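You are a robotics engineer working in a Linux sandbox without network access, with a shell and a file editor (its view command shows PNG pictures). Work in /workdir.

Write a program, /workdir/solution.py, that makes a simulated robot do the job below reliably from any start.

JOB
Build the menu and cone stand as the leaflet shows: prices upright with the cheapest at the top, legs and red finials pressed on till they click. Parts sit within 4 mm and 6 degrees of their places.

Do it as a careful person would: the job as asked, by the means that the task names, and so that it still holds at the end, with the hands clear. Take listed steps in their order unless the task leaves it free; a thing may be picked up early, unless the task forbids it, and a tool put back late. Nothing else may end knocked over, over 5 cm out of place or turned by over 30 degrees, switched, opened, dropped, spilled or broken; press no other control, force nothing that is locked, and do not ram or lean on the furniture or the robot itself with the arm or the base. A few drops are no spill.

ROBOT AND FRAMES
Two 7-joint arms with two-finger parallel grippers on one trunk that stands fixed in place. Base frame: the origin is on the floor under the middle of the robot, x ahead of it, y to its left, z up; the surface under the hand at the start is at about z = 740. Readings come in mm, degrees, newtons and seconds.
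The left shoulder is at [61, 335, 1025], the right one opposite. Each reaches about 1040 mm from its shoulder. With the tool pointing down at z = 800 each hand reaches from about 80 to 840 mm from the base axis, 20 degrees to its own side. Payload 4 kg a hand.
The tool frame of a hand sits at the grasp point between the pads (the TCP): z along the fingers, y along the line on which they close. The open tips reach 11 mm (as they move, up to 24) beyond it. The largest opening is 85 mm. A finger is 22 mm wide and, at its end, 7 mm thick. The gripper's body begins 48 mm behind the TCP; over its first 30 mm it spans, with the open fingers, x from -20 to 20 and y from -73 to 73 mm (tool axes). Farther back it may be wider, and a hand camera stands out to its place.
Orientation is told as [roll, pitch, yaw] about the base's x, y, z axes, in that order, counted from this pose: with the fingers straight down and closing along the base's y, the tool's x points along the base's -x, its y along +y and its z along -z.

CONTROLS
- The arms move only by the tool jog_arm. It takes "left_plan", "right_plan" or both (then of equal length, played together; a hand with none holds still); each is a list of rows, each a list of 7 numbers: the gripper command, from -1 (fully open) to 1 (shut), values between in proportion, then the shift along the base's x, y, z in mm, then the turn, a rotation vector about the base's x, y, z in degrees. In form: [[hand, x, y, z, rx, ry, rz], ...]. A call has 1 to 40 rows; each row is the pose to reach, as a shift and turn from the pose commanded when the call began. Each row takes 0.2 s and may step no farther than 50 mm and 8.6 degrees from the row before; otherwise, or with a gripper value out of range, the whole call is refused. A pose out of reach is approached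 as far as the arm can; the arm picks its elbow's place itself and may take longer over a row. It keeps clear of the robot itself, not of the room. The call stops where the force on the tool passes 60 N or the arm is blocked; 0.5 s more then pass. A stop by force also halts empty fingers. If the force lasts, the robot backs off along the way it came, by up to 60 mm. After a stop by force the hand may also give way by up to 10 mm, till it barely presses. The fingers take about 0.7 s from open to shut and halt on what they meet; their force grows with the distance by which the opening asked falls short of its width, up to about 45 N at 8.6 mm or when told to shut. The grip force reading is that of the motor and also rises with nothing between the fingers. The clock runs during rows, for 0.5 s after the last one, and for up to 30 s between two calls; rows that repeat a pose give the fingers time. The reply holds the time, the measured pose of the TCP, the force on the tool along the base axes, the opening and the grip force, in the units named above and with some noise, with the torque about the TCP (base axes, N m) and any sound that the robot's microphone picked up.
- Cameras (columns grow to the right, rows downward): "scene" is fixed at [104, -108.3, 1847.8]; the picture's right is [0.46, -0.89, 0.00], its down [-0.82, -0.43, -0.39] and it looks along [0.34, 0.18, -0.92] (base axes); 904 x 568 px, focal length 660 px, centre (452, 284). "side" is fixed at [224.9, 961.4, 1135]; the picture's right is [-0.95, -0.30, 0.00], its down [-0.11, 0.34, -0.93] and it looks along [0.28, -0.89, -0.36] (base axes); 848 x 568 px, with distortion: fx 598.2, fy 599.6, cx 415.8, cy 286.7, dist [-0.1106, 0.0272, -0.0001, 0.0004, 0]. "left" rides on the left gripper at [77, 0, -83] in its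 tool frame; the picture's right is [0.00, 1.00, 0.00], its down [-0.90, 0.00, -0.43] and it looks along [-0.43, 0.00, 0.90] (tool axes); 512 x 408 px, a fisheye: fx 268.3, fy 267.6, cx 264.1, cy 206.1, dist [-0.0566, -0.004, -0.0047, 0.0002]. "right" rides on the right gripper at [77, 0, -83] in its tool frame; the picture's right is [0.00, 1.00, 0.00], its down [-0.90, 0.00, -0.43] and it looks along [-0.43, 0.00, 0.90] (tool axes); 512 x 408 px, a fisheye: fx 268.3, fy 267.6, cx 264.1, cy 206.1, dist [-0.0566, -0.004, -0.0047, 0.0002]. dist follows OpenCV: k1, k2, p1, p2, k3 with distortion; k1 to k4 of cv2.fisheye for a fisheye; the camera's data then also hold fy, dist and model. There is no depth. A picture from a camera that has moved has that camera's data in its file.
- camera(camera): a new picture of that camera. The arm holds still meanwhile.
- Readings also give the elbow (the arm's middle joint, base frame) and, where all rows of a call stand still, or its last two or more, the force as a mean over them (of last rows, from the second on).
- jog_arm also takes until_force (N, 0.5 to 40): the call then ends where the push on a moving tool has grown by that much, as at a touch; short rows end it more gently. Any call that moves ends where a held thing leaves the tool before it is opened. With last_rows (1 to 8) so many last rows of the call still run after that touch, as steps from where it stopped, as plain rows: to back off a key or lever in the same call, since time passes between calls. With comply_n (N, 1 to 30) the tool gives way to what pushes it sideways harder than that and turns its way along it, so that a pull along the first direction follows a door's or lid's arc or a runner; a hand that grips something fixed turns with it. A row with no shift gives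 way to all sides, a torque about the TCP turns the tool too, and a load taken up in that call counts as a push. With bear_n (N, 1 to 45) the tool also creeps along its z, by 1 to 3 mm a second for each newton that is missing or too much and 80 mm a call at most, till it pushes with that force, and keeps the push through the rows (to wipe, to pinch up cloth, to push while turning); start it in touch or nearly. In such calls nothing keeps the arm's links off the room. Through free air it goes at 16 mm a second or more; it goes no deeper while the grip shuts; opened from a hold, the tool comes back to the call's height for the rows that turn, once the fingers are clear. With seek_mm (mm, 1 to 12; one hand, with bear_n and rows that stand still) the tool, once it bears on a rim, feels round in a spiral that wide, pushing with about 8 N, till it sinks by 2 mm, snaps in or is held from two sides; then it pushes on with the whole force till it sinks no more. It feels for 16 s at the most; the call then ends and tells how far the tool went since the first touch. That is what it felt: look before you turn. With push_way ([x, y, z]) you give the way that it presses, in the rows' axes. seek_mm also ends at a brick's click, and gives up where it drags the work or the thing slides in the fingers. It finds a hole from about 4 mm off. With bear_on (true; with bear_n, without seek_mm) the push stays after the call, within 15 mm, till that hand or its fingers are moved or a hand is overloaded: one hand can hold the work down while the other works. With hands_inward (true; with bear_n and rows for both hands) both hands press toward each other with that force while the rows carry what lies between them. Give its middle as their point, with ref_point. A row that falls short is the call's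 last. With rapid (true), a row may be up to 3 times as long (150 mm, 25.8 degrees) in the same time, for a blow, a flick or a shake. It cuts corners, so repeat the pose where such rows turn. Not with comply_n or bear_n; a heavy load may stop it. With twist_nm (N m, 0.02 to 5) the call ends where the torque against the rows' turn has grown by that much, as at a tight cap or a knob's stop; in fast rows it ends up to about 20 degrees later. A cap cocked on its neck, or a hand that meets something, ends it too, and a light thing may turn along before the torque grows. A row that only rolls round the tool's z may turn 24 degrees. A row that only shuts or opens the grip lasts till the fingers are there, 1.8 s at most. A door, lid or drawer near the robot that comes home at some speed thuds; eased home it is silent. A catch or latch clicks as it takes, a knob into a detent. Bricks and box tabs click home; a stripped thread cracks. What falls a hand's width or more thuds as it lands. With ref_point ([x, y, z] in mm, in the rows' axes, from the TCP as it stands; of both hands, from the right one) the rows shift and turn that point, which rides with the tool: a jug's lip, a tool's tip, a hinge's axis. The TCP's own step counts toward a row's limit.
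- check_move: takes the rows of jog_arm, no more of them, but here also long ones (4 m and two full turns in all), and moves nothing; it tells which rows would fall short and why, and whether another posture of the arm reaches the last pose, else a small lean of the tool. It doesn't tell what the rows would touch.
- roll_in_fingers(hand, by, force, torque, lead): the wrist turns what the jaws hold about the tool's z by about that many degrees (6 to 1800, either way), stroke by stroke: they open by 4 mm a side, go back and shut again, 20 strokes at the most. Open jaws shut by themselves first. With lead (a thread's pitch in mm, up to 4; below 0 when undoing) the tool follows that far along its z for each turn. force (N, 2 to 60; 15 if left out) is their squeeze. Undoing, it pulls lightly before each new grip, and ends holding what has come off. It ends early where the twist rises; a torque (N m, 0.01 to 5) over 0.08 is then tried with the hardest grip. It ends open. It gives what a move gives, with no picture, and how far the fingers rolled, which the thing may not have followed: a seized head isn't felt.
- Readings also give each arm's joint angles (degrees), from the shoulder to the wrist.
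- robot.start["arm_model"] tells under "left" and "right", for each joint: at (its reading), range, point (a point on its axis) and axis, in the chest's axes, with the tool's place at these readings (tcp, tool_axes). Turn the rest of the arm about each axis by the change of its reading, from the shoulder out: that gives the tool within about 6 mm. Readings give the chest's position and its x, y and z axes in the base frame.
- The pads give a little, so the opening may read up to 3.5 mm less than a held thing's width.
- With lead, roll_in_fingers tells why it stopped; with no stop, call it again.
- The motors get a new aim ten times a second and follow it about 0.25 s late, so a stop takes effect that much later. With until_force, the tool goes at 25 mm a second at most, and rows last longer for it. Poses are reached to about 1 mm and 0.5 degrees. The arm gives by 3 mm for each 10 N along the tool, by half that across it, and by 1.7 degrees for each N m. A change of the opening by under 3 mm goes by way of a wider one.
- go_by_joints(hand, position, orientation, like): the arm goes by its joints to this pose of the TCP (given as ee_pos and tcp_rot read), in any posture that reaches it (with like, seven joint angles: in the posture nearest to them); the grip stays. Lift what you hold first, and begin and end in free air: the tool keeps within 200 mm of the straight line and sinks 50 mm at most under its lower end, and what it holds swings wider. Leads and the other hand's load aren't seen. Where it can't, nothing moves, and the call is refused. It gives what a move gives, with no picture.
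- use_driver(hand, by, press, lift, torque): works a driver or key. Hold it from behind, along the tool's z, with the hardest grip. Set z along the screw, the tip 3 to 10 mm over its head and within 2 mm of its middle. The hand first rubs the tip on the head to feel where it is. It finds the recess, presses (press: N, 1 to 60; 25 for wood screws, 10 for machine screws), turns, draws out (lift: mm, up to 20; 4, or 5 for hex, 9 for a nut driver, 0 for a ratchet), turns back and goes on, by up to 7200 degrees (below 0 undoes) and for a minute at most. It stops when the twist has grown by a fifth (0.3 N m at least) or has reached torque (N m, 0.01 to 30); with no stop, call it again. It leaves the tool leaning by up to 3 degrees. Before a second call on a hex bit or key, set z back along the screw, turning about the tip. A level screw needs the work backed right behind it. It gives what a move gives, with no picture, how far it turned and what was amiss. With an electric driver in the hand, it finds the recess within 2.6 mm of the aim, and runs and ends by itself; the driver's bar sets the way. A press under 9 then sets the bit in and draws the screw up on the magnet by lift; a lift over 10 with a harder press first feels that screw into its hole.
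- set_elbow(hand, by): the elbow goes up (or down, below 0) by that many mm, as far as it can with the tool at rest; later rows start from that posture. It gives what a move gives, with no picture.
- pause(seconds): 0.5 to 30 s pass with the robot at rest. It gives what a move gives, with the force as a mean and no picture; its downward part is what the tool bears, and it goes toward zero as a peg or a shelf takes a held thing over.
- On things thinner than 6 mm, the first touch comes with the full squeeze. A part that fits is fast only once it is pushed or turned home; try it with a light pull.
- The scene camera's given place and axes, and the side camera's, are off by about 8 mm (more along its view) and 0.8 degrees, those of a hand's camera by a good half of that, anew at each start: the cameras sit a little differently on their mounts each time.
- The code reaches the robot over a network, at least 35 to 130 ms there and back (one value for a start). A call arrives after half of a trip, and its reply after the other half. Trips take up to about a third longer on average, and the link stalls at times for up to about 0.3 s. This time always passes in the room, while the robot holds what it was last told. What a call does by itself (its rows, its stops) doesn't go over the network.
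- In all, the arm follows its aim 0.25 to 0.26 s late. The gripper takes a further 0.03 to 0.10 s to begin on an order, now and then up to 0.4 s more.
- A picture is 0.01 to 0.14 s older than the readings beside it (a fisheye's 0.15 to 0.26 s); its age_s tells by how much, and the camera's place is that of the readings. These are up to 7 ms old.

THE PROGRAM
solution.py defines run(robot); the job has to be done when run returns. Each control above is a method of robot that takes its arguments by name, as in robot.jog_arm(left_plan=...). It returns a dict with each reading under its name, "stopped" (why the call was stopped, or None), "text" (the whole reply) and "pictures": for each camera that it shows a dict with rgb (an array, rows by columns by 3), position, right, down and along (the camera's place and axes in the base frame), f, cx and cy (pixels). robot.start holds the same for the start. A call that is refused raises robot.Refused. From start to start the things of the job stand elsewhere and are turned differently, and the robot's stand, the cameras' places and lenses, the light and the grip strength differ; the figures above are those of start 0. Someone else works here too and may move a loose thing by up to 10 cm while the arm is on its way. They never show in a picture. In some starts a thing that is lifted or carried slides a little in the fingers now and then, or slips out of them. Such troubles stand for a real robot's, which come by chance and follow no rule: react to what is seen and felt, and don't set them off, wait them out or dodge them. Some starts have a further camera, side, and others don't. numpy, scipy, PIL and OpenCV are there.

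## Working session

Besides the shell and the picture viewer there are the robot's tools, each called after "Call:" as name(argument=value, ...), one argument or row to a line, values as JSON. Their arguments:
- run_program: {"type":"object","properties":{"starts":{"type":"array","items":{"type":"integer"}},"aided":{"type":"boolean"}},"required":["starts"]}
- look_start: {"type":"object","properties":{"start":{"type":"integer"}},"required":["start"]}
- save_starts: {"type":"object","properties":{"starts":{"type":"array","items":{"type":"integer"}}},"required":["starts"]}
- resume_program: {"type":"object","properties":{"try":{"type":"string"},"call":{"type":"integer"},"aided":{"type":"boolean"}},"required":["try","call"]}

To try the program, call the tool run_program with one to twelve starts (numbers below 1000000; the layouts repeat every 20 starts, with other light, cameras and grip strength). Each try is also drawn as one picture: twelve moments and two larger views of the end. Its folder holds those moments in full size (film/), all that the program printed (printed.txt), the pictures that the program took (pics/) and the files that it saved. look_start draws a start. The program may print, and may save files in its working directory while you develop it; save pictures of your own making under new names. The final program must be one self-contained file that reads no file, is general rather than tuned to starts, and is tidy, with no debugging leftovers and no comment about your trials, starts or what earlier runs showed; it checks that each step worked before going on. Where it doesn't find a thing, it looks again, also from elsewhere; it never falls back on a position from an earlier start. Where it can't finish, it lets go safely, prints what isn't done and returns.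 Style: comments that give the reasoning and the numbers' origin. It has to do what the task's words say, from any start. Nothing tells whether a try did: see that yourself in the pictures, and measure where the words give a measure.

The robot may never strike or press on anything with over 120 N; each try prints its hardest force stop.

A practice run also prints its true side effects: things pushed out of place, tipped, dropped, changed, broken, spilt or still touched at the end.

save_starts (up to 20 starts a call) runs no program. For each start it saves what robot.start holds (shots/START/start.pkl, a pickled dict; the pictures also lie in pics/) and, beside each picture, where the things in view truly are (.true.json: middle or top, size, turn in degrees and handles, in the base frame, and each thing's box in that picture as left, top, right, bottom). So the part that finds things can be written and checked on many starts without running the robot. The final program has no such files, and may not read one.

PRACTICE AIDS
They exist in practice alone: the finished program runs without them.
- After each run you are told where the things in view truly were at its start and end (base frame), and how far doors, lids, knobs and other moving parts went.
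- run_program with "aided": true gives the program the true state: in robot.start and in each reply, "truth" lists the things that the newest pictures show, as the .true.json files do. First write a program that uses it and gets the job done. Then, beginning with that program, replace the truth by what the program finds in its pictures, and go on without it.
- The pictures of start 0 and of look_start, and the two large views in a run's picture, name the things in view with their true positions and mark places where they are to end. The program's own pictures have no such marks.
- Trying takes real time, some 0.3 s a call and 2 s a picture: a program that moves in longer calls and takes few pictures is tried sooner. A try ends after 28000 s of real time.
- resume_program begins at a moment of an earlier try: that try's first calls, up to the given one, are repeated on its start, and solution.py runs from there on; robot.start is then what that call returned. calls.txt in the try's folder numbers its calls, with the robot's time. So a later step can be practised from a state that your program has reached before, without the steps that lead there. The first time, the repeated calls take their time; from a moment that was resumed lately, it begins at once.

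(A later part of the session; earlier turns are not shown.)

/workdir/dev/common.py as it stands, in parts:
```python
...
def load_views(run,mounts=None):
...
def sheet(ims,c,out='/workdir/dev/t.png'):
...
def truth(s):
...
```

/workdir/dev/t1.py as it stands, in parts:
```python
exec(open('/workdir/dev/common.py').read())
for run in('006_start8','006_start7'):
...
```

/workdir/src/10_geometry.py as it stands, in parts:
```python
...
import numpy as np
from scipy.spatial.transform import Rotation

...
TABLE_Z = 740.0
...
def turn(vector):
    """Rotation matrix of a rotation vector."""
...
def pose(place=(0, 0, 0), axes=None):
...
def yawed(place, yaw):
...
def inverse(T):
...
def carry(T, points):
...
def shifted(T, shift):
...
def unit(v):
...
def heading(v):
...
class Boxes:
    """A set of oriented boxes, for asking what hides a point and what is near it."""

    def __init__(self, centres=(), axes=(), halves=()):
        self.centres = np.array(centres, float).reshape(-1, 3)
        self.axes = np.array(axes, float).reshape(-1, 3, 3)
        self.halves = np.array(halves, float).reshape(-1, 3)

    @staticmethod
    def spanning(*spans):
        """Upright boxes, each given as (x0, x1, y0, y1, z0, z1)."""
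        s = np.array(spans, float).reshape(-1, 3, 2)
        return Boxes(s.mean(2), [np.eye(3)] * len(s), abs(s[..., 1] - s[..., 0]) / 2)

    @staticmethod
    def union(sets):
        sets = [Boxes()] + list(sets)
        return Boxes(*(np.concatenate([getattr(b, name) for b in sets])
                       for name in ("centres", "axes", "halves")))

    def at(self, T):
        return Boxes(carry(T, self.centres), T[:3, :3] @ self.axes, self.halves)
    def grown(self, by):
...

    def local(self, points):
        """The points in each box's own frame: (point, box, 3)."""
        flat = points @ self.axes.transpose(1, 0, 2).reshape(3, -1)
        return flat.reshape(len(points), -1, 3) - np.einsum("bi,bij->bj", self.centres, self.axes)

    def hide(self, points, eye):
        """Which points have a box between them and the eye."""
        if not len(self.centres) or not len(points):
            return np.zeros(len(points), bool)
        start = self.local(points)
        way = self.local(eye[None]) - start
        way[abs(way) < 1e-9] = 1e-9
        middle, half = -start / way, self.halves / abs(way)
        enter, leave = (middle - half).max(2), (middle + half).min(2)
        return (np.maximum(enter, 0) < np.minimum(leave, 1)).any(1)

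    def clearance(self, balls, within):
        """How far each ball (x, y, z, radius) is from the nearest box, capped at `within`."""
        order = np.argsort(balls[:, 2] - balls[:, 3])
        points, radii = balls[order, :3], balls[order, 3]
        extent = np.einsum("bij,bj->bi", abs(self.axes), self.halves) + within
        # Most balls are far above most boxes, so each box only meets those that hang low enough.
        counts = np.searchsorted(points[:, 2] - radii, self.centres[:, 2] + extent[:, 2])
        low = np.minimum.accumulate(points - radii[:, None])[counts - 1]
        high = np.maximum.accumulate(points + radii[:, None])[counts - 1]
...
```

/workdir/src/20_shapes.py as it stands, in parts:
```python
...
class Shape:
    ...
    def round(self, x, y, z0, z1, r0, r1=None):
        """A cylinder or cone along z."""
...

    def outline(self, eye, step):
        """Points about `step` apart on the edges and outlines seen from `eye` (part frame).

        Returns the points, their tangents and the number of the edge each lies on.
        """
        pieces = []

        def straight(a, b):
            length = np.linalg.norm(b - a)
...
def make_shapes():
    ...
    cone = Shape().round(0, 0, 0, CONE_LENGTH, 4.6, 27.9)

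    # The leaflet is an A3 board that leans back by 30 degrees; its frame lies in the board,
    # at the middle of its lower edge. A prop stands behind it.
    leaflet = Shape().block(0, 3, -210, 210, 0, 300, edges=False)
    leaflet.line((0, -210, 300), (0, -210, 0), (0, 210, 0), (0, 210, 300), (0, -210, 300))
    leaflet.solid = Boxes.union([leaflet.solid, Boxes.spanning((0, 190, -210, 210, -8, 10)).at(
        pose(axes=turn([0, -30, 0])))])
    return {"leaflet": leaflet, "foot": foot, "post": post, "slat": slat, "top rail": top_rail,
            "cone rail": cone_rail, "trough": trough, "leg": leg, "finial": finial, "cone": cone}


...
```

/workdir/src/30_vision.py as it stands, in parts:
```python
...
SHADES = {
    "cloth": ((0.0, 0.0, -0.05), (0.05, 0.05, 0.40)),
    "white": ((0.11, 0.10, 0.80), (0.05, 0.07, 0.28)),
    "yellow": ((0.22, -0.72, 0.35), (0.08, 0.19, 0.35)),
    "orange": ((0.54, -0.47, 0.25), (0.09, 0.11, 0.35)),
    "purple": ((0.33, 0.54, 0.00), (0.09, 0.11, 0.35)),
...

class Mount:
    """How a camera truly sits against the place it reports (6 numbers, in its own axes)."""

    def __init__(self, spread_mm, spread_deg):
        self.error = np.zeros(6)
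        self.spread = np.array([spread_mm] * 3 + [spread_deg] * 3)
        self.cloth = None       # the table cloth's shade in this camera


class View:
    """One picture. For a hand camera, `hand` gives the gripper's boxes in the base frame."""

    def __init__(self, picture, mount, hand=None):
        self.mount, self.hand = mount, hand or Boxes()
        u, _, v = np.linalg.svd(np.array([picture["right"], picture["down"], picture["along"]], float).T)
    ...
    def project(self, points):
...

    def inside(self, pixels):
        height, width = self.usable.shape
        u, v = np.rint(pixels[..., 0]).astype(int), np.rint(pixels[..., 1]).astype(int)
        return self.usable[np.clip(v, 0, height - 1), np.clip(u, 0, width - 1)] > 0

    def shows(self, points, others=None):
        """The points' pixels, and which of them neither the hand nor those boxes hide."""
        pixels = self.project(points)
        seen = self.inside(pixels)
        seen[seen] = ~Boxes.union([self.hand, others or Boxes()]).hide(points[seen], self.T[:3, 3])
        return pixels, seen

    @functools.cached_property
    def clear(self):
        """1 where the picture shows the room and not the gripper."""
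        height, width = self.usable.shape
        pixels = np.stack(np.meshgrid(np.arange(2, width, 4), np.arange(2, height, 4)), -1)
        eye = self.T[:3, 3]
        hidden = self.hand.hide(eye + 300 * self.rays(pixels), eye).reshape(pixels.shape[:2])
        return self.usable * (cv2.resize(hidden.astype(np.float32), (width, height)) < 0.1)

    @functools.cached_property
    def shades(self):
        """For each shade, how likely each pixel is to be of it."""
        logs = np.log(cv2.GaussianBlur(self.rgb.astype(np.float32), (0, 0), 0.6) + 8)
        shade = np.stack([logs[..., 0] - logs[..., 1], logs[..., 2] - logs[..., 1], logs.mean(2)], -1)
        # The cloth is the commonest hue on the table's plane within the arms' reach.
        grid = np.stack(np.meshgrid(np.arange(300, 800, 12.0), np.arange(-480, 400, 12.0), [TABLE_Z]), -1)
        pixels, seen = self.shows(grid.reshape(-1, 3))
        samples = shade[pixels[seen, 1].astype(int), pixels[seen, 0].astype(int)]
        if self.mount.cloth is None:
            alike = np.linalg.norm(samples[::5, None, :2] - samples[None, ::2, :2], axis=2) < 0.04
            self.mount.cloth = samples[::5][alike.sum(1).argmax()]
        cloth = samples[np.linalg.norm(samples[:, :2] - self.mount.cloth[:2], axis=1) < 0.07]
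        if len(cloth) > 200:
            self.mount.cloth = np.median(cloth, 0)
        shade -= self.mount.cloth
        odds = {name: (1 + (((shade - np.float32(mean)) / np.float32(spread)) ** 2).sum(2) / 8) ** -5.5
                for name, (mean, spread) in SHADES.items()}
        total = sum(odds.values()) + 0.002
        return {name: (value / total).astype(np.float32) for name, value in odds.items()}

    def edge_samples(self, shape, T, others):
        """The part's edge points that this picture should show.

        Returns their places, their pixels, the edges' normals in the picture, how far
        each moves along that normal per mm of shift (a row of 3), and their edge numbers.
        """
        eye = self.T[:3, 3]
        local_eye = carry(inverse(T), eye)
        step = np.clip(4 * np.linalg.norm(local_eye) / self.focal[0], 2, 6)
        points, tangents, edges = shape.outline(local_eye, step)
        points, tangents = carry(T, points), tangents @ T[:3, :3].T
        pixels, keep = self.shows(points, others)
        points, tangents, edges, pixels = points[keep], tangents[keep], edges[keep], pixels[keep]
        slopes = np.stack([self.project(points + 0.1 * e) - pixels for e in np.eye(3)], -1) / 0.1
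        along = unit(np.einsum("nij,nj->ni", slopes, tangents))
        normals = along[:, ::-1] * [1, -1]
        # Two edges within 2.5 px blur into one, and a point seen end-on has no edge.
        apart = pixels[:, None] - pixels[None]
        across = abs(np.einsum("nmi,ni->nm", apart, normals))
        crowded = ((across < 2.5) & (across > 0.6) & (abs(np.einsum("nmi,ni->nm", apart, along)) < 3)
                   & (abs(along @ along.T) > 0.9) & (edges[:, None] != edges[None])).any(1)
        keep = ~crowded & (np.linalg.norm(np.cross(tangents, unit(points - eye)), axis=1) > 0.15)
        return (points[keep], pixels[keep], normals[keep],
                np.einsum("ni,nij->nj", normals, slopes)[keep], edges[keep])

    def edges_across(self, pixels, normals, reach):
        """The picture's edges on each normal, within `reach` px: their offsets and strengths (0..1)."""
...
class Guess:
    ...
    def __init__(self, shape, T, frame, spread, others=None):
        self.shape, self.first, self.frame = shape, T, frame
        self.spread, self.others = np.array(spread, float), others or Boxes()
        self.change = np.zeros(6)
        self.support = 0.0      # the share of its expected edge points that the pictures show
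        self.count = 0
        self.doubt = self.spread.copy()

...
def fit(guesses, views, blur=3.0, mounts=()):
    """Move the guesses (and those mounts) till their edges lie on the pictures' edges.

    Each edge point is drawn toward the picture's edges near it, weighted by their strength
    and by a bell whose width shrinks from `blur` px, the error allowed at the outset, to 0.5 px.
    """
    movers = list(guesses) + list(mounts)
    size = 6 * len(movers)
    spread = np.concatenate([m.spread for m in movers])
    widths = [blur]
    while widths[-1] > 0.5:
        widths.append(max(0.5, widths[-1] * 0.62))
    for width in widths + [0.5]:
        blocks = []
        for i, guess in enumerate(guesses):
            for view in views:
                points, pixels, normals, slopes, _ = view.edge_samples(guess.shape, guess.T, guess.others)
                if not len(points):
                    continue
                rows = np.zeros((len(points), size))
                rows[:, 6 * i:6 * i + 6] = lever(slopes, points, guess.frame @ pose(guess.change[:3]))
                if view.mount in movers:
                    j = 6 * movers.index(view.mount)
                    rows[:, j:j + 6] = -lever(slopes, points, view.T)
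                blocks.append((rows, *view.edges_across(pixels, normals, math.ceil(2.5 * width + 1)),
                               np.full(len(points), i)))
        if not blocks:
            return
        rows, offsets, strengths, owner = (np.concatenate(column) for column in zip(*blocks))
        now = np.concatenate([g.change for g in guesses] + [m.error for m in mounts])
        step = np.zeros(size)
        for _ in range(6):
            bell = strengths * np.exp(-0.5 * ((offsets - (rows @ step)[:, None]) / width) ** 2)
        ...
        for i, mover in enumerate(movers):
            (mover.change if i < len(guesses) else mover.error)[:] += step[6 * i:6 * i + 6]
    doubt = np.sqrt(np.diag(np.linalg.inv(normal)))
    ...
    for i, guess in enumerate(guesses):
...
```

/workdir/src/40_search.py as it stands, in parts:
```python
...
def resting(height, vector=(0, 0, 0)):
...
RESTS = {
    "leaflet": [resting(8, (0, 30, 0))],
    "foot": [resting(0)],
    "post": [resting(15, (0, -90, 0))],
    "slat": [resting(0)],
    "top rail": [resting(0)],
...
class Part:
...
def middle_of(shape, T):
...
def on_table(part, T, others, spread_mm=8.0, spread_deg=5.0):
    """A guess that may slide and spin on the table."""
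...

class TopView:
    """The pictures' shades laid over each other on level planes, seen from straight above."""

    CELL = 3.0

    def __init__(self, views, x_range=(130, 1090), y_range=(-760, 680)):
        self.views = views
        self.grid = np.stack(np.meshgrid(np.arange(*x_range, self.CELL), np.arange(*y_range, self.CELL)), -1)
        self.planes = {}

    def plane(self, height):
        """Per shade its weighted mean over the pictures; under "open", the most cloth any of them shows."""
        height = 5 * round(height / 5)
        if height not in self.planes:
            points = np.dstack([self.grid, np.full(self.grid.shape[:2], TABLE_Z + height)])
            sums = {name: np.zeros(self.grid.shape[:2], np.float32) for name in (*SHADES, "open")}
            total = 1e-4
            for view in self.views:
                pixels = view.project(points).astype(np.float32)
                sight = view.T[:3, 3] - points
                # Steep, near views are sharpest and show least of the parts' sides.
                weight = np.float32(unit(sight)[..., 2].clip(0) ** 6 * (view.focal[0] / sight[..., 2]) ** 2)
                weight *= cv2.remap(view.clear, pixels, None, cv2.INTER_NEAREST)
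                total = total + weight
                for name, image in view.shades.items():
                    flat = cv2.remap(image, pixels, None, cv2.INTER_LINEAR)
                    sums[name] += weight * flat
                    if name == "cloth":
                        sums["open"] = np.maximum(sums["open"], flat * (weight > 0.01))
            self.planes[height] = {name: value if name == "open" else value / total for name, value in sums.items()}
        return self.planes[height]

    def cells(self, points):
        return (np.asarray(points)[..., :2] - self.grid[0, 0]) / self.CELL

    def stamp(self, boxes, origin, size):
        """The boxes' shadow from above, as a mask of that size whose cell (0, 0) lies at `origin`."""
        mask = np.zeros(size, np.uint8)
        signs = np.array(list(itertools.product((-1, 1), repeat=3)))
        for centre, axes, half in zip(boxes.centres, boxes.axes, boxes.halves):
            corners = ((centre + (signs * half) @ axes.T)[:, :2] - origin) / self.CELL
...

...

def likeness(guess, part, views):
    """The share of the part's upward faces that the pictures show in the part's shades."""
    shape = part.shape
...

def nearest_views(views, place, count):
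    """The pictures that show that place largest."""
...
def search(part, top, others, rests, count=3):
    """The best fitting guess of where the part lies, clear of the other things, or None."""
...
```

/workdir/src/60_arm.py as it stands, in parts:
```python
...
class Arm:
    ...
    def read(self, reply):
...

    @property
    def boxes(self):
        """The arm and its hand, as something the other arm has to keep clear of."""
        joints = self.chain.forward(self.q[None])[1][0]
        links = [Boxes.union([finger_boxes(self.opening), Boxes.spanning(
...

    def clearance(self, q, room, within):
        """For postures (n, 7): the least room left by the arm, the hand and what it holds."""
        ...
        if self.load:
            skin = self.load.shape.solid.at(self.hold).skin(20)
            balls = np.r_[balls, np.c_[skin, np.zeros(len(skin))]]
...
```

View /workdir/dev/t.png

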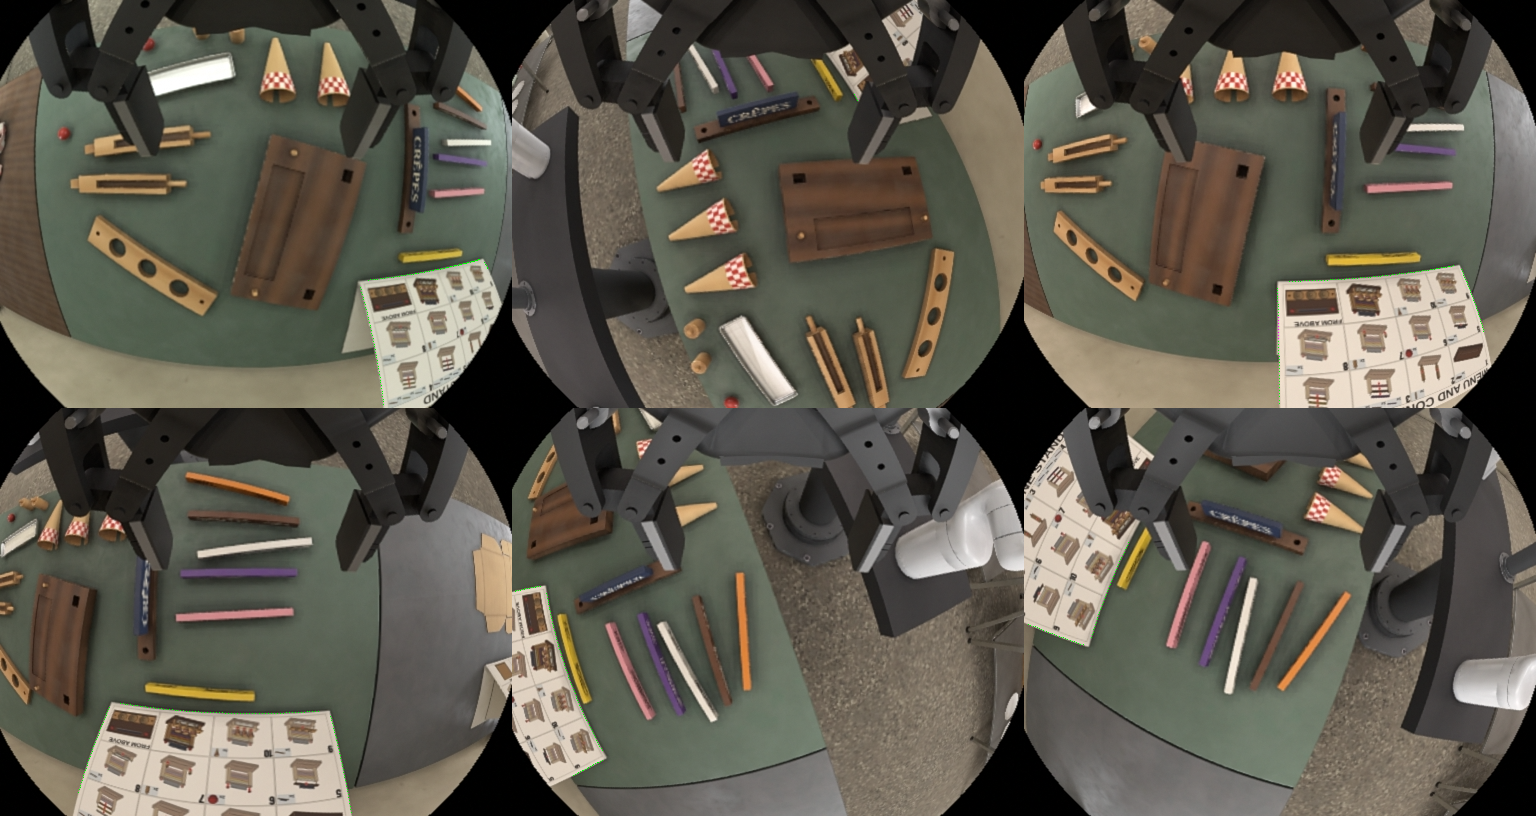

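```bash
cd /workdir; python3 - <<'E'
p='src/10_geometry.py';s=open(p).read()
a=s.index('    def hide(self');b=s.index('    def clearance(self')
s=s[:a]+'''    def hide(self, points, eye):
        """Which points have a box between them and the eye."""
        if not len(points):
            return np.zeros(0, bool)
        # Only boxes near the bundle of sight lines need the exact test.
        middle = points.mean(0)
        sight = eye - middle
        share = ((self.centres - middle) @ sight / (sight @ sight)).clip(0, 1)
        near = (np.linalg.norm(self.centres - middle - share[:, None] * sight, axis=1)
                < np.linalg.norm(self.halves, axis=1) + np.linalg.norm(points - middle, axis=1).max())
        hidden = np.zeros(len(points), bool)
        for centre, axes, half in zip(self.centres[near], self.axes[near], self.halves[near]):
            start = axes.T @ (points - centre).T
            way = ((eye - centre) @ axes)[:, None] - start + 1e-9
            passing, span = -start / way, half[:, None] / abs(way)
            hidden |= np.maximum((passing - span).max(0), 0) < np.minimum((passing + span).min(0), 1)
        return hidden

'''+s[b:]
a=s.index('    def local(self');b=s.index('    def hide(self')
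s=s[:a]+s[b:]
open(p,'w').write(s)

p='src/30_vision.py';s=open(p).read()
s=s.replace('''class Mount:''','''SHADE_STEP = np.float32([0.025, 0.025, 0.1])


def shade_table():
    """Over a grid of colours: how likely each is of each shade, from 0 to 255."""
    grid = np.stack(np.meshgrid(*(np.arange(-n, n + 1) for n in (60, 60, 20)), indexing="ij"), -1) * SHADE_STEP
    odds = np.stack([(1 + (((grid - mean) / spread) ** 2).sum(-1, dtype=np.float32) / 8) ** -5.5
                     for mean, spread in SHADES.values()], -1)
    return np.uint8(odds * (255 / (odds.sum(-1, keepdims=True) + 0.002)))


SHADE_TABLE = shade_table()


def shade_numbers(names):
    return [list(SHADES).index(name) for name in names]


class Mount:''')
a=s.index('        shade -= self.mount.cloth');b=s.index('    def edge_samples')
s=s[:a]+'''        half = np.array(SHADE_TABLE.shape[:3]) // 2
        cell = np.rint((shade - self.mount.cloth) / SHADE_STEP).astype(int).clip(-half, half) + half
        return SHADE_TABLE[cell[..., 0], cell[..., 1], cell[..., 2]]

'''+s[b:]
s=s.replace('"""For each shade, how likely each pixel is to be of it."""','"""How likely each pixel is to be of each shade: (rows, columns, shades)."""')
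s=s.replace('''        points, tangents, edges = shape.outline(local_eye, step)
''','''        points, tangents, edges = shape.outline(local_eye, step)
''')
s=s.replace('''        apart = pixels[:, None] - pixels[None]
        across = abs(np.einsum("nmi,ni->nm", apart, normals))
        crowded = ((across < 2.5) & (across > 0.6) & (abs(np.einsum("nmi,ni->nm", apart, along)) < 3)
                   & (abs(along @ along.T) > 0.9) & (edges[:, None] != edges[None])).any(1)
        keep = ~crowded & (np.linalg.norm(np.cross(tangents, unit(points - eye)), axis=1) > 0.15)
''','''        i, j = KDTree(pixels).query_pairs(3.8, output_type="ndarray").T
        across = abs(((pixels[i] - pixels[j]) * normals[i]).sum(1))
        crowded = (across < 2.5) & (across > 0.6) & (abs((along[i] * along[j]).sum(1)) > 0.9) & (edges[i] != edges[j])
        keep = abs((tangents * unit(points - eye)).sum(1)) < 0.989
        keep[i[crowded]] = keep[j[crowded]] = False
''')
s=s.replace('''    @property
    def T(self):
        return self.reported @ pose(self.mount.error[:3], turn(self.mount.error[3:]))
''','''    @property
    def T(self):
        return self.reported @ self.mount.T
''')
s=s.replace('''        self.error = np.zeros(6)
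        self.spread = np.array([spread_mm] * 3 + [spread_deg] * 3)
        self.cloth = None       # the table cloth's shade in this camera
''','''        self.spread = np.array([spread_mm] * 3 + [spread_deg] * 3)
        self.change = np.zeros(6)
        self.T = np.eye(4)
        self.cloth = None       # the table cloth's shade in this camera

    def move(self, step):
        self.change += step
        self.T = pose(self.change[:3], turn(self.change[3:]))
''')
s=s.replace('''        self.shape, self.first, self.frame = shape, T, frame
''','''        self.shape, self.first, self.T, self.frame = shape, T, T, frame
''')
s=s.replace('''    @property
    def T(self):
        return self.frame @ pose(self.change[:3], turn(self.change[3:])) @ inverse(self.frame) @ self.first
''','''    def move(self, step):
        self.change += step
        self.T = self.frame @ pose(self.change[:3], turn(self.change[3:])) @ inverse(self.frame) @ self.first
''')
s=s.replace("np.concatenate([g.change for g in guesses] + [m.error for m in mounts])","np.concatenate([mover.change for mover in movers])")
s=s.replace("            (mover.change if i < len(guesses) else mover.error)[:] += step[6 * i:6 * i + 6]","            mover.move(step[6 * i:6 * i + 6])")
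s=s.replace('''        blocks = []
        for i, guess in enumerate(guesses):
            for view in views:
''','''        blocks = []
        for i, guess in enumerate(guesses):
            for view in showing[i]:
''')
s=s.replace('''    widths = [blur]
''','''    showing = [[view for view in views if view.shows(carry(g.T, g.shape.skin), g.others)[1].any()] for g in guesses]
    widths = [blur]
''')
open(p,'w').write(s)
p='src/10_geometry.py';s=open(p).read()
s=s.replace("from scipy.spatial.transform","from scipy.spatial import KDTree\nfrom scipy.spatial.transform")
open(p,'w').write(s)
p='src/20_shapes.py';s=open(p).read()
s=s.replace('''    def outline(self, eye, step):''','''    @functools.cached_property
    def skin(self):
        return self.solid.skin(20)

    def outline(self, eye, step):''')
open(p,'w').write(s)
p='src/60_arm.py';s=open(p).read()
s=s.replace("skin = self.load.shape.solid.at(self.hold).skin(20)","skin = carry(self.hold, self.load.shape.skin)")
open(p,'w').write(s)

p='src/40_search.py';s=open(p).read()
s=s.replace('"leaflet": [resting(8, (0, 30, 0))]','"leaflet": [resting(4.6, (0, 30, 0))]')
a=s.index('class TopView');b=s.index('def nearest_views')
s=s[:a]+'''class TopView:
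    """The pictures' shades laid over each other on level planes, seen from straight above."""

    CELL = 3.0

    def __init__(self, views):
        self.views = views
        self.grid = np.stack(np.meshgrid(np.arange(130, 1090, self.CELL), np.arange(-760, 680, self.CELL)), -1)
        self.planes, self.scores = {}, {}

    def plane(self, height):
        """The shades' weighted means over the pictures, and the most cloth that any of them shows."""
        height = 12 * round(height / 12)
        if height not in self.planes:
            points = np.dstack([self.grid, np.full(self.grid.shape[:2], TABLE_Z + height)]).reshape(-1, 3)
            sums, total = np.zeros((len(points), len(SHADES)), np.float32), np.full(len(points), 1e-4, np.float32)
            cloth = np.zeros(len(points), np.float32)
            for view in self.views:
                sight = view.T[:3, 3] - points
                # Steep, near views are sharpest and show least of the parts' sides.
                weight = (sight[:, 2].clip(1) ** 2 / np.einsum("ni,ni->n", sight, sight)) ** 3
                cells = np.flatnonzero(weight > 0.01)
                pixels = view.project(points[cells])
                seen = view.inside(pixels, view.clear)
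                cells, (u, v) = cells[seen], np.rint(pixels[seen]).astype(int).T
                weight = np.float32(weight[cells] * (view.focal[0] / sight[cells, 2]) ** 2)
                sums[cells] += weight[:, None] * view.shades[v, u]
                total[cells] += weight
                cloth[cells] = np.maximum(cloth[cells], view.shades[v, u, 0] / 255)
            size = self.grid.shape[:2]
            self.planes[height] = np.uint8(sums / total[:, None]).reshape(*size, -1), cloth.reshape(size)
        return self.planes[height]

    def shadow(self, boxes):
        """The boxes seen from above, as a mask."""
        mask = np.zeros(self.grid.shape[:2], np.uint8)
        signs = np.array(list(itertools.product((-1, 1), repeat=3)))
        for centre, axes, half in zip(boxes.centres, boxes.axes, boxes.halves):
            corners = ((centre + (signs * half) @ axes.T)[:, :2] - self.grid[0, 0]) / self.CELL
            cv2.fillConvexPoly(mask, cv2.convexHull(np.rint(corners * 16).astype(np.int32)), 1, shift=4)
        return mask

    def score(self, part, solid):
        """For each cell, how well these boxes fit there (the part's shades within their shadow,
        cloth around it), and at what yaw."""
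        shades, main, share = part.looks
        plane, cloth = self.plane(np.percentile(solid.skin(6)[:, 2], 75))
        body = plane[..., shade_numbers(shades)].sum(2, dtype=np.float32) / 255
        layers = body, plane[..., shade_numbers([main])[0]] / np.float32(255 * share), cloth * (1 - 0.5 * body)
        centre = np.array(body.shape[::-1]) // 2
        mask = self.shadow(solid.grown(-1.2).at(pose((*self.grid[centre[1], centre[0]], 0))))
        ring = cv2.dilate(mask, np.ones((9, 9), np.uint8)) - cv2.dilate(mask, np.ones((3, 3), np.uint8))
        inner, outer = (np.argwhere(m)[:, ::-1] - centre for m in (mask, ring))
        inner, outer = (p[np.random.default_rng(0).permutation(len(p))[:70]] for p in (inner, outer))
        radius = int(np.linalg.norm(outer, axis=1).max()) + 2
        width = int(2 * cv2.distanceTransform(mask, cv2.DIST_L2, 3).max()) | 1
        likely = ((cv2.blur(body, (width, width)) > 0.3) & (cv2.blur(layers[1], (width, width)) > 0.3)
                  & (cv2.blur(cloth, (2 * radius, 2 * radius)) > 0.25))
        rows, columns = np.nonzero(likely)
        layers = [np.pad(layer, radius) for layer in layers]
        stride = layers[0].shape[1]
        cells = ((rows + radius) * stride + columns + radius)[:, None]
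        # The leaflet faces the robot; of the other shadows only a cone's tells its ends apart.
        yaws = np.arange(*{"leaflet": (-60, 60), "cone": (0, 360)}.get(part.kind, (0, 180)), min(150 / radius, 30))
        marks = []
        for yaw in yaws:
            within, around = (cells + np.rint(p @ turn([0, 0, yaw])[:2, :2].T).astype(int) @ [1, stride]
                              for p in (inner, outer))
            marks.append(layers[0].take(within).mean(1) * np.minimum(layers[1].take(within).mean(1), 1)
                         * layers[2].take(around).mean(1))
        best, best_yaw = np.zeros_like(body), np.zeros_like(body)
        best[rows, columns], best_yaw[rows, columns] = np.max(marks, 0), yaws[np.argmax(marks, 0)]
        return best, best_yaw

    def candidates(self, part, rest, taken, count):
        """The likeliest poses of the part lying that way, outside the boxes that are taken."""
        # Of the leaflet only the lowest strip lies near one level plane.
        solid = Boxes.spanning((0, 3, -210, 210, 0, 45)) if part.kind == "leaflet" else part.shape.solid
        rest = shifted(rest, -solid.at(rest).skin(6).mean(0) * [1, 1, 0])
        key = part.name, rest.tobytes()
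        if key not in self.scores:
            self.scores[key] = self.score(part, solid.at(rest))
        best, best_yaw = self.scores[key]
        best = best * (1 - self.shadow(taken))
        found = []
        while len(found) < count and best.max() > max([0.12] + [0.5 * score for score, _ in found]):
            row, column = np.unravel_index(best.argmax(), best.shape)
            T = yawed((*self.grid[row, column], TABLE_Z), best_yaw[row, column]) @ rest
            found.append((float(best[row, column]), T))
            best *= 1 - self.shadow(solid.grown(8).at(T))
            best[row, column] = 0
        return found


def likeness(part, T, views, others):
    """The share of the part's visible faces that the pictures show in the part's shades."""
    shape = part.shape
    points = carry(T, shape.core.skin(7) if len(shape.core.centres) else shape.solid.grown(-7).skin(3))
    values = []
    for view in views:
        pixels, seen = view.shows(points, Boxes.union([others, shape.core.grown(-0.5).at(T)]))
        u, v = np.rint(pixels[seen]).astype(int).T
        values.append(view.shades[v, u][:, shade_numbers(part.looks[0])].sum(1) / 255)
    values = np.concatenate(values)
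    return float(values.sum() / (len(values) + 1))


'''+s[b:]
s=s.replace("likeness(guess, part, views)\n","likeness(part, guess.T, views, others)\n")
open(p,'w').write(s)
p='src/30_vision.py';s=open(p).read()
s=s.replace('''    def inside(self, pixels):
        height, width = self.usable.shape
        u, v = np.rint(pixels[..., 0]).astype(int), np.rint(pixels[..., 1]).astype(int)
        return self.usable[np.clip(v, 0, height - 1), np.clip(u, 0, width - 1)] > 0
''','''    @staticmethod
    def inside(pixels, mask):
        height, width = mask.shape
        u, v = np.rint(pixels[..., 0]).astype(int), np.rint(pixels[..., 1]).astype(int)
        return mask[np.clip(v, 0, height - 1), np.clip(u, 0, width - 1)] > 0
''').replace("seen = self.inside(pixels)","seen = self.inside(pixels, self.usable)")
open(p,'w').write(s)
E
cat > dev/t_search.py <<'E'
exec(open('/workdir/dev/common.py').read())
run=sys.argv[1];st=int(run.split('start')[1]);V=len(sys.argv)>2
views,mounts=load_views(run);views=[v for v in views if v.fisheye and v.call>0]
for m in mounts.values(): m.spread[:3]=6
t0=time.time();top=TopView(views)
parts=[Part(k) for k in('foot','leaflet','top rail','cone rail','post','post','trough','cone','cone','cone')]+[Part('slat',c) for c in('pink','brown','purple','orange','yellow','white')]+[Part(k) for k in('leg','leg','finial','finial')]
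ms=[mounts['left'],mounts['right']]
for p in parts:
    t=time.time()
    others=Boxes.union(q.boxes for q in parts)
    g=search(p,top,others,RESTS[p.kind][:1])
    if g is None: print(p.name,'none');continue
    p.T=g.T
    if p.kind=='foot':
        g2=on_table(p,p.T,others);fit([g2],views,5,ms);p.T=g2.T
    if V or g.mark<.2:print(p.name,middle_of(p.shape,p.T).round(0),round(g.mark,2),round(g.support,2),g.count,round(time.time()-t,1))
tr=truth(st%20)
for mode in(0,1):
    t=time.time()
    if mode:
        for v in views: v.reported[:3,3]=carry(v.tool,[77,0,-82.5])
    ps=[p for p in parts if p.T is not None and p.kind!='leaflet']
    gs=[on_table(p,p.T,Boxes.union(q.boxes for q in parts if q is not p),4,3) for p in ps]
    fit(gs,views,2.5,ms);print([m.change for m in ms],round(time.time()-t,1),round(time.time()-t0,1))
    E=[];R=[]
    for p,g in zip(ps,gs):
        c=middle_of(p.shape,g.T);x=min(tr,key=lambda x:np.linalg.norm(c-x['centre']))
        if np.linalg.norm(c-x['centre'])<5:E.append((c-x['centre'])[:2])
        elif p.kind not in('leg','finial'):print('BAD',p.name,c)
        for v in views:
            P,px,n,_,_=v.edge_samples(g.shape,g.T,g.others)
            if len(P):
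                o,s=v.edges_across(px,n,2);R.append(o[:,0][(s[:,0]>.6)&(abs(o[:,0])<1.2)])
    print(mode,np.mean(E,0),np.std(E,0),np.mean([g.support for g in gs]).round(3),np.concatenate(R).std().round(3))
E
python3 dev/t_search.py 006_start8 v; for r in 006_start7 006_start19 006_start1 006_start13 005_start0; do echo $r; python3 dev/t_search.py $r; done
```

```text
foot [716. -22. 763.] 0.18 0.32 731 5.2
leaflet [971. 320. 834.] 0.29 0.91 406 2.6
top rail [608. 201. 768.] 0.33 0.64 489 1.7
cone rail [ 795. -283.  748.] 0.41 0.91 677 1.8
post [ 571. -279.  755.] 0.64 0.87 440 3.1
post [ 641. -317.  755.] 0.62 0.88 509 0.9
trough [ 464. -217.  748.] 0.49 0.9 200 1.1
cone [448.  34. 756.] 0.44 0.86 216 1.7
cone [448. -58. 756.] 0.41 0.85 229 0.4
cone [448. 126. 756.] 0.41 0.85 224 0.4
pink slat [648. 355. 751.] 0.58 0.89 257 0.2
brown slat [481. 368. 751.] 0.52 0.72 312 1.9
purple slat [579. 361. 751.] 0.46 0.71 254 0.2
orange slat [419. 355. 751.] 0.47 0.92 110 0.2
yellow slat [784. 293. 751.] 0.55 0.84 329 0.2
white slat [536. 389. 751.] 0.5 0.8 253 1.2
leg [ 377. -183.  771.] 0.39 0.65 115 1.1
leg [ 390. -122.  771.] 0.39 0.64 96 0.4
finial [ 540. -461.  753.] 0.55 0.87 57 0.2
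finial [ 391. -281.  752.] 0.54 0.86 57 0.1
[array([  4.65,   2.59, -11.98,   0.12,  -0.04,  -0.44]), array([ 1.37,  0.73,  0.3 , -0.41,  0.61, -0.66])] 7.9 32.6
0 [-0.28  0.94] [0.43 0.32] 0.802 0.331
[array([  4.64,   3.13, -11.35,   0.13,  -0.05,  -0.45]), array([ 1.44,  1.22,  0.89, -0.39,  0.6 , -0.66])] 7.9 41.7
1 [0.04 0.31] [0.42 0.23] 0.801 0.326
006_start7
foot [ 544. -154.  763.] 0.19 0.32 672 4.6
cone [ 530. -479.  756.] 0.06 0.18 139 1.0
cone [ 652. -388.  756.] 0.03 0.16 128 0.3
cone [ 487. -502.  756.] 0.05 0.25 123 0.3
orange slat [276. 261. 751.] 0.18 0.79 253 0.1
[array([2.1 , 3.84, 4.57, 0.08, 0.12, 0.45]), array([ 0.87,  4.63,  2.74,  0.41, -0.24,  0.34])] 3.9 24.4
BAD cone [ 527.43 -479.24  755.82]
BAD cone [ 657.48 -389.28  755.82]
BAD cone [ 488.37 -501.99  755.82]
0 [-0.35 -0.25] [0.43 0.48] 0.713 0.345
[array([2.36, 3.99, 5.05, 0.05, 0.12, 0.5 ]), array([ 0.9 ,  5.08,  2.97,  0.4 , -0.24,  0.39])] 3.8 28.8
BAD cone [ 527.32 -478.85  755.82]
BAD cone [ 654.36 -388.65  755.82]
BAD cone [ 487.88 -500.98  755.82]
1 [ 0.15 -0.06] [0.4  0.44] 0.709 0.34
006_start19
[array([ 2.03, -0.93,  2.32, -0.14,  0.13,  0.02]), array([-0.48,  6.02, -1.68,  0.06,  0.6 , -0.05])] 7.1 26.6
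0 [0.68 0.53] [0.36 0.3 ] 0.793 0.345
[array([ 1.74, -0.63,  2.19, -0.14,  0.14, -0.02]), array([-0.46,  6.33, -1.93,  0.07,  0.59, -0.09])] 7.0 34.7
1 [0.34 0.48] [0.41 0.3 ] 0.794 0.347
006_start1
[array([  4.87,   0.78, -10.64,   0.05,   0.22,   0.27]), array([-1.83, -1.07, -1.95, -0.6 , -0.12, -0.01])] 7.4 35.6
0 [-0.19  0.33] [0.27 0.34] 0.788 0.329
[array([  4.96,   1.39, -10.04,   0.07,   0.2 ,   0.25]), array([-1.91, -0.75, -1.9 , -0.62, -0.12, -0.02])] 7.4 44.1
1 [ 0.06 -0.07] [0.25 0.36] 0.787 0.331
006_start13
[array([-3.03,  0.12,  4.02, -0.19,  0.03, -0.2 ]), array([ 3.5 , -2.77,  6.22, -0.02, -0.37, -0.23])] 7.7 33.8
0 [ 0.47 -0.98] [0.32 0.31] 0.815 0.321
[array([-3.19, -0.04,  4.12, -0.21,  0.04, -0.22]), array([ 3.17, -2.6 ,  6.04, -0.03, -0.34, -0.22])] 7.5 42.4
1 [-0.02 -0.8 ] [0.31 0.24] 0.814 0.321
005_start0
[array([-6.12, -1.58,  6.64, -0.26, -0.2 ,  0.01]), array([ 0.79, -0.62, -8.5 ,  0.03,  0.54,  0.37])] 7.6 32.1
0 [-0.06 -0.07] [0.47 0.44] 0.805 0.313
[array([-6.05, -1.  ,  7.06, -0.26, -0.21,  0.02]), array([ 0.94, -0.63, -8.38, -0.01,  0.53,  0.39])] 7.7 40.9
1 [0.7  0.02] [0.49 0.5 ] 0.804 0.308
```

```bash
cd /workdir; cat >> dev/common.py <<'E'
COLS=np.array([(0,60,0),(255,255,255),(255,255,0),(255,128,0),(128,0,255),(110,60,20),(255,150,200),(0,0,255),(220,180,120),(255,0,0)])
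def shade_im(S): return (S@COLS/255).clip(0,255).astype('u1')
E
cat > dev/t1.py <<'E'
exec(open('/workdir/dev/common.py').read())
views,mounts=load_views(sys.argv[1]);views=[v for v in views if v.fisheye and v.call>0]
top=TopView(views);pl,c=top.plane(36)
im=cv2.resize(shade_im(pl).transpose(1,0,2)[::-1,::-1].copy(),(512,408))
for v in views: print(v.cam,v.mount.cloth)
sheet([im]+[views[i].rgb[::-1,::-1] for i in(1,7)]+[cv2.resize((c*255).astype('u1').T[::-1,::-1].copy(),(512,408))[...,None]]+[shade_im(views[i].shades)[::-1,::-1] for i in (1,7)],3)
E
python3 dev/t1.py 006_start7 | sed -n '1p;$p'
```

```text
right [-0.09 -0.16  4.75]
left [-0.03 -0.2   4.82]
```

View /workdir/dev/t.png

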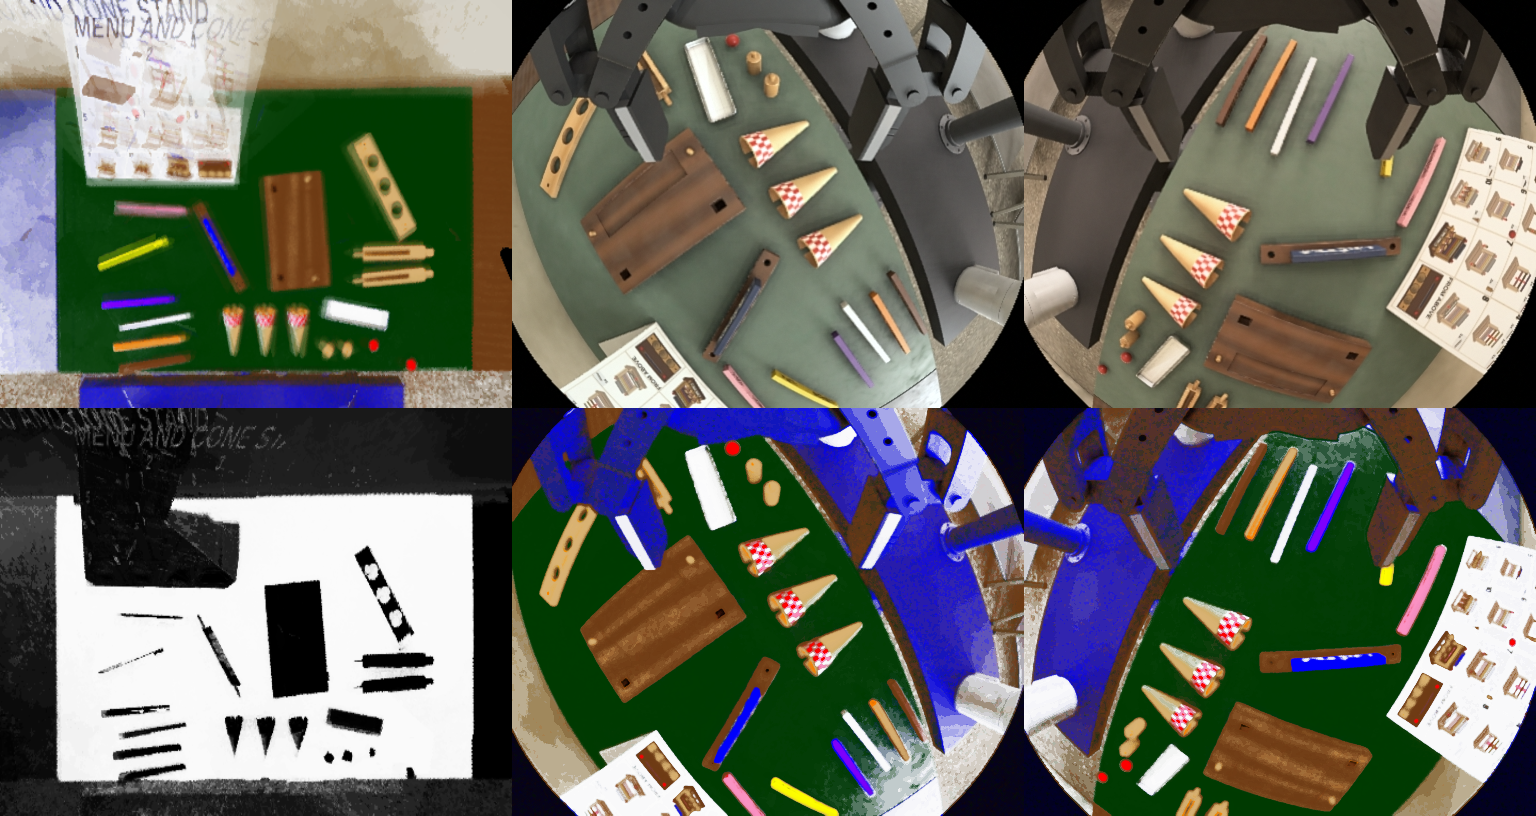

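```bash
cd /workdir; cat > dev/t1.py <<'E'
exec(open('/workdir/dev/common.py').read())
views,mounts=load_views(sys.argv[1]);views=[v for v in views if v.fisheye and v.call>0]
top=TopView(views);p=Part('cone')
for sc,T in top.candidates(p,RESTS['cone'][0],Boxes(),8): print(round(sc,2),middle_of(p.shape,T),heading(T[:3,2]))
b,y=list(top.scores.values())[0];pl,c=list(top.planes.values())[0];print(list(top.planes))
r,cc=int((25+760)/3),int((305-130)/3);print(b[r-2:r+3,cc-3:cc+4],y[r,cc],pl[r,cc-6:cc+7:3])
E
python3 dev/t1.py 006_start7
```

```text
0.57 [ 594.38 -448.77  755.82] -160.00000000000003
0.56 [ 716.87 -372.53  755.82] -155.00000000000003
0.53 [ 497.67 -484.25  755.82] 85.0
0.53 [ 663.38 -403.77  755.82] -160.00000000000003
0.52 [ 438.66 -481.07  755.82] 100.0
0.48 [ 730.77 -319.62  755.82] -69.99999999999999
0.46 [ 428.33 -375.75  755.82] -95.0
0.46 [ 494.67 -384.75  755.82] -85.00000000000001
[36]
[[0.23 0.26 0.29 0.29 0.3  0.31 0.34]
 [0.26 0.28 0.3  0.29 0.3  0.32 0.35]
 [0.27 0.27 0.28 0.29 0.28 0.3  0.34]
 [0.25 0.26 0.28 0.28 0.29 0.28 0.3 ]
 [0.23 0.24 0.25 0.26 0.25 0.26 0.27]] 180.0 [[ 15  24   9   0   0   6   0   0 193   0]
 [ 13  24   7   0   0   5   0   0 198   0]
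 [  7  30   9   0   0   5   0   0 195   0]
 [  3  25  10   0   0   9   0   0 197   0]
 [  0 109   0   0   0   5  47   0   1  82]]
```

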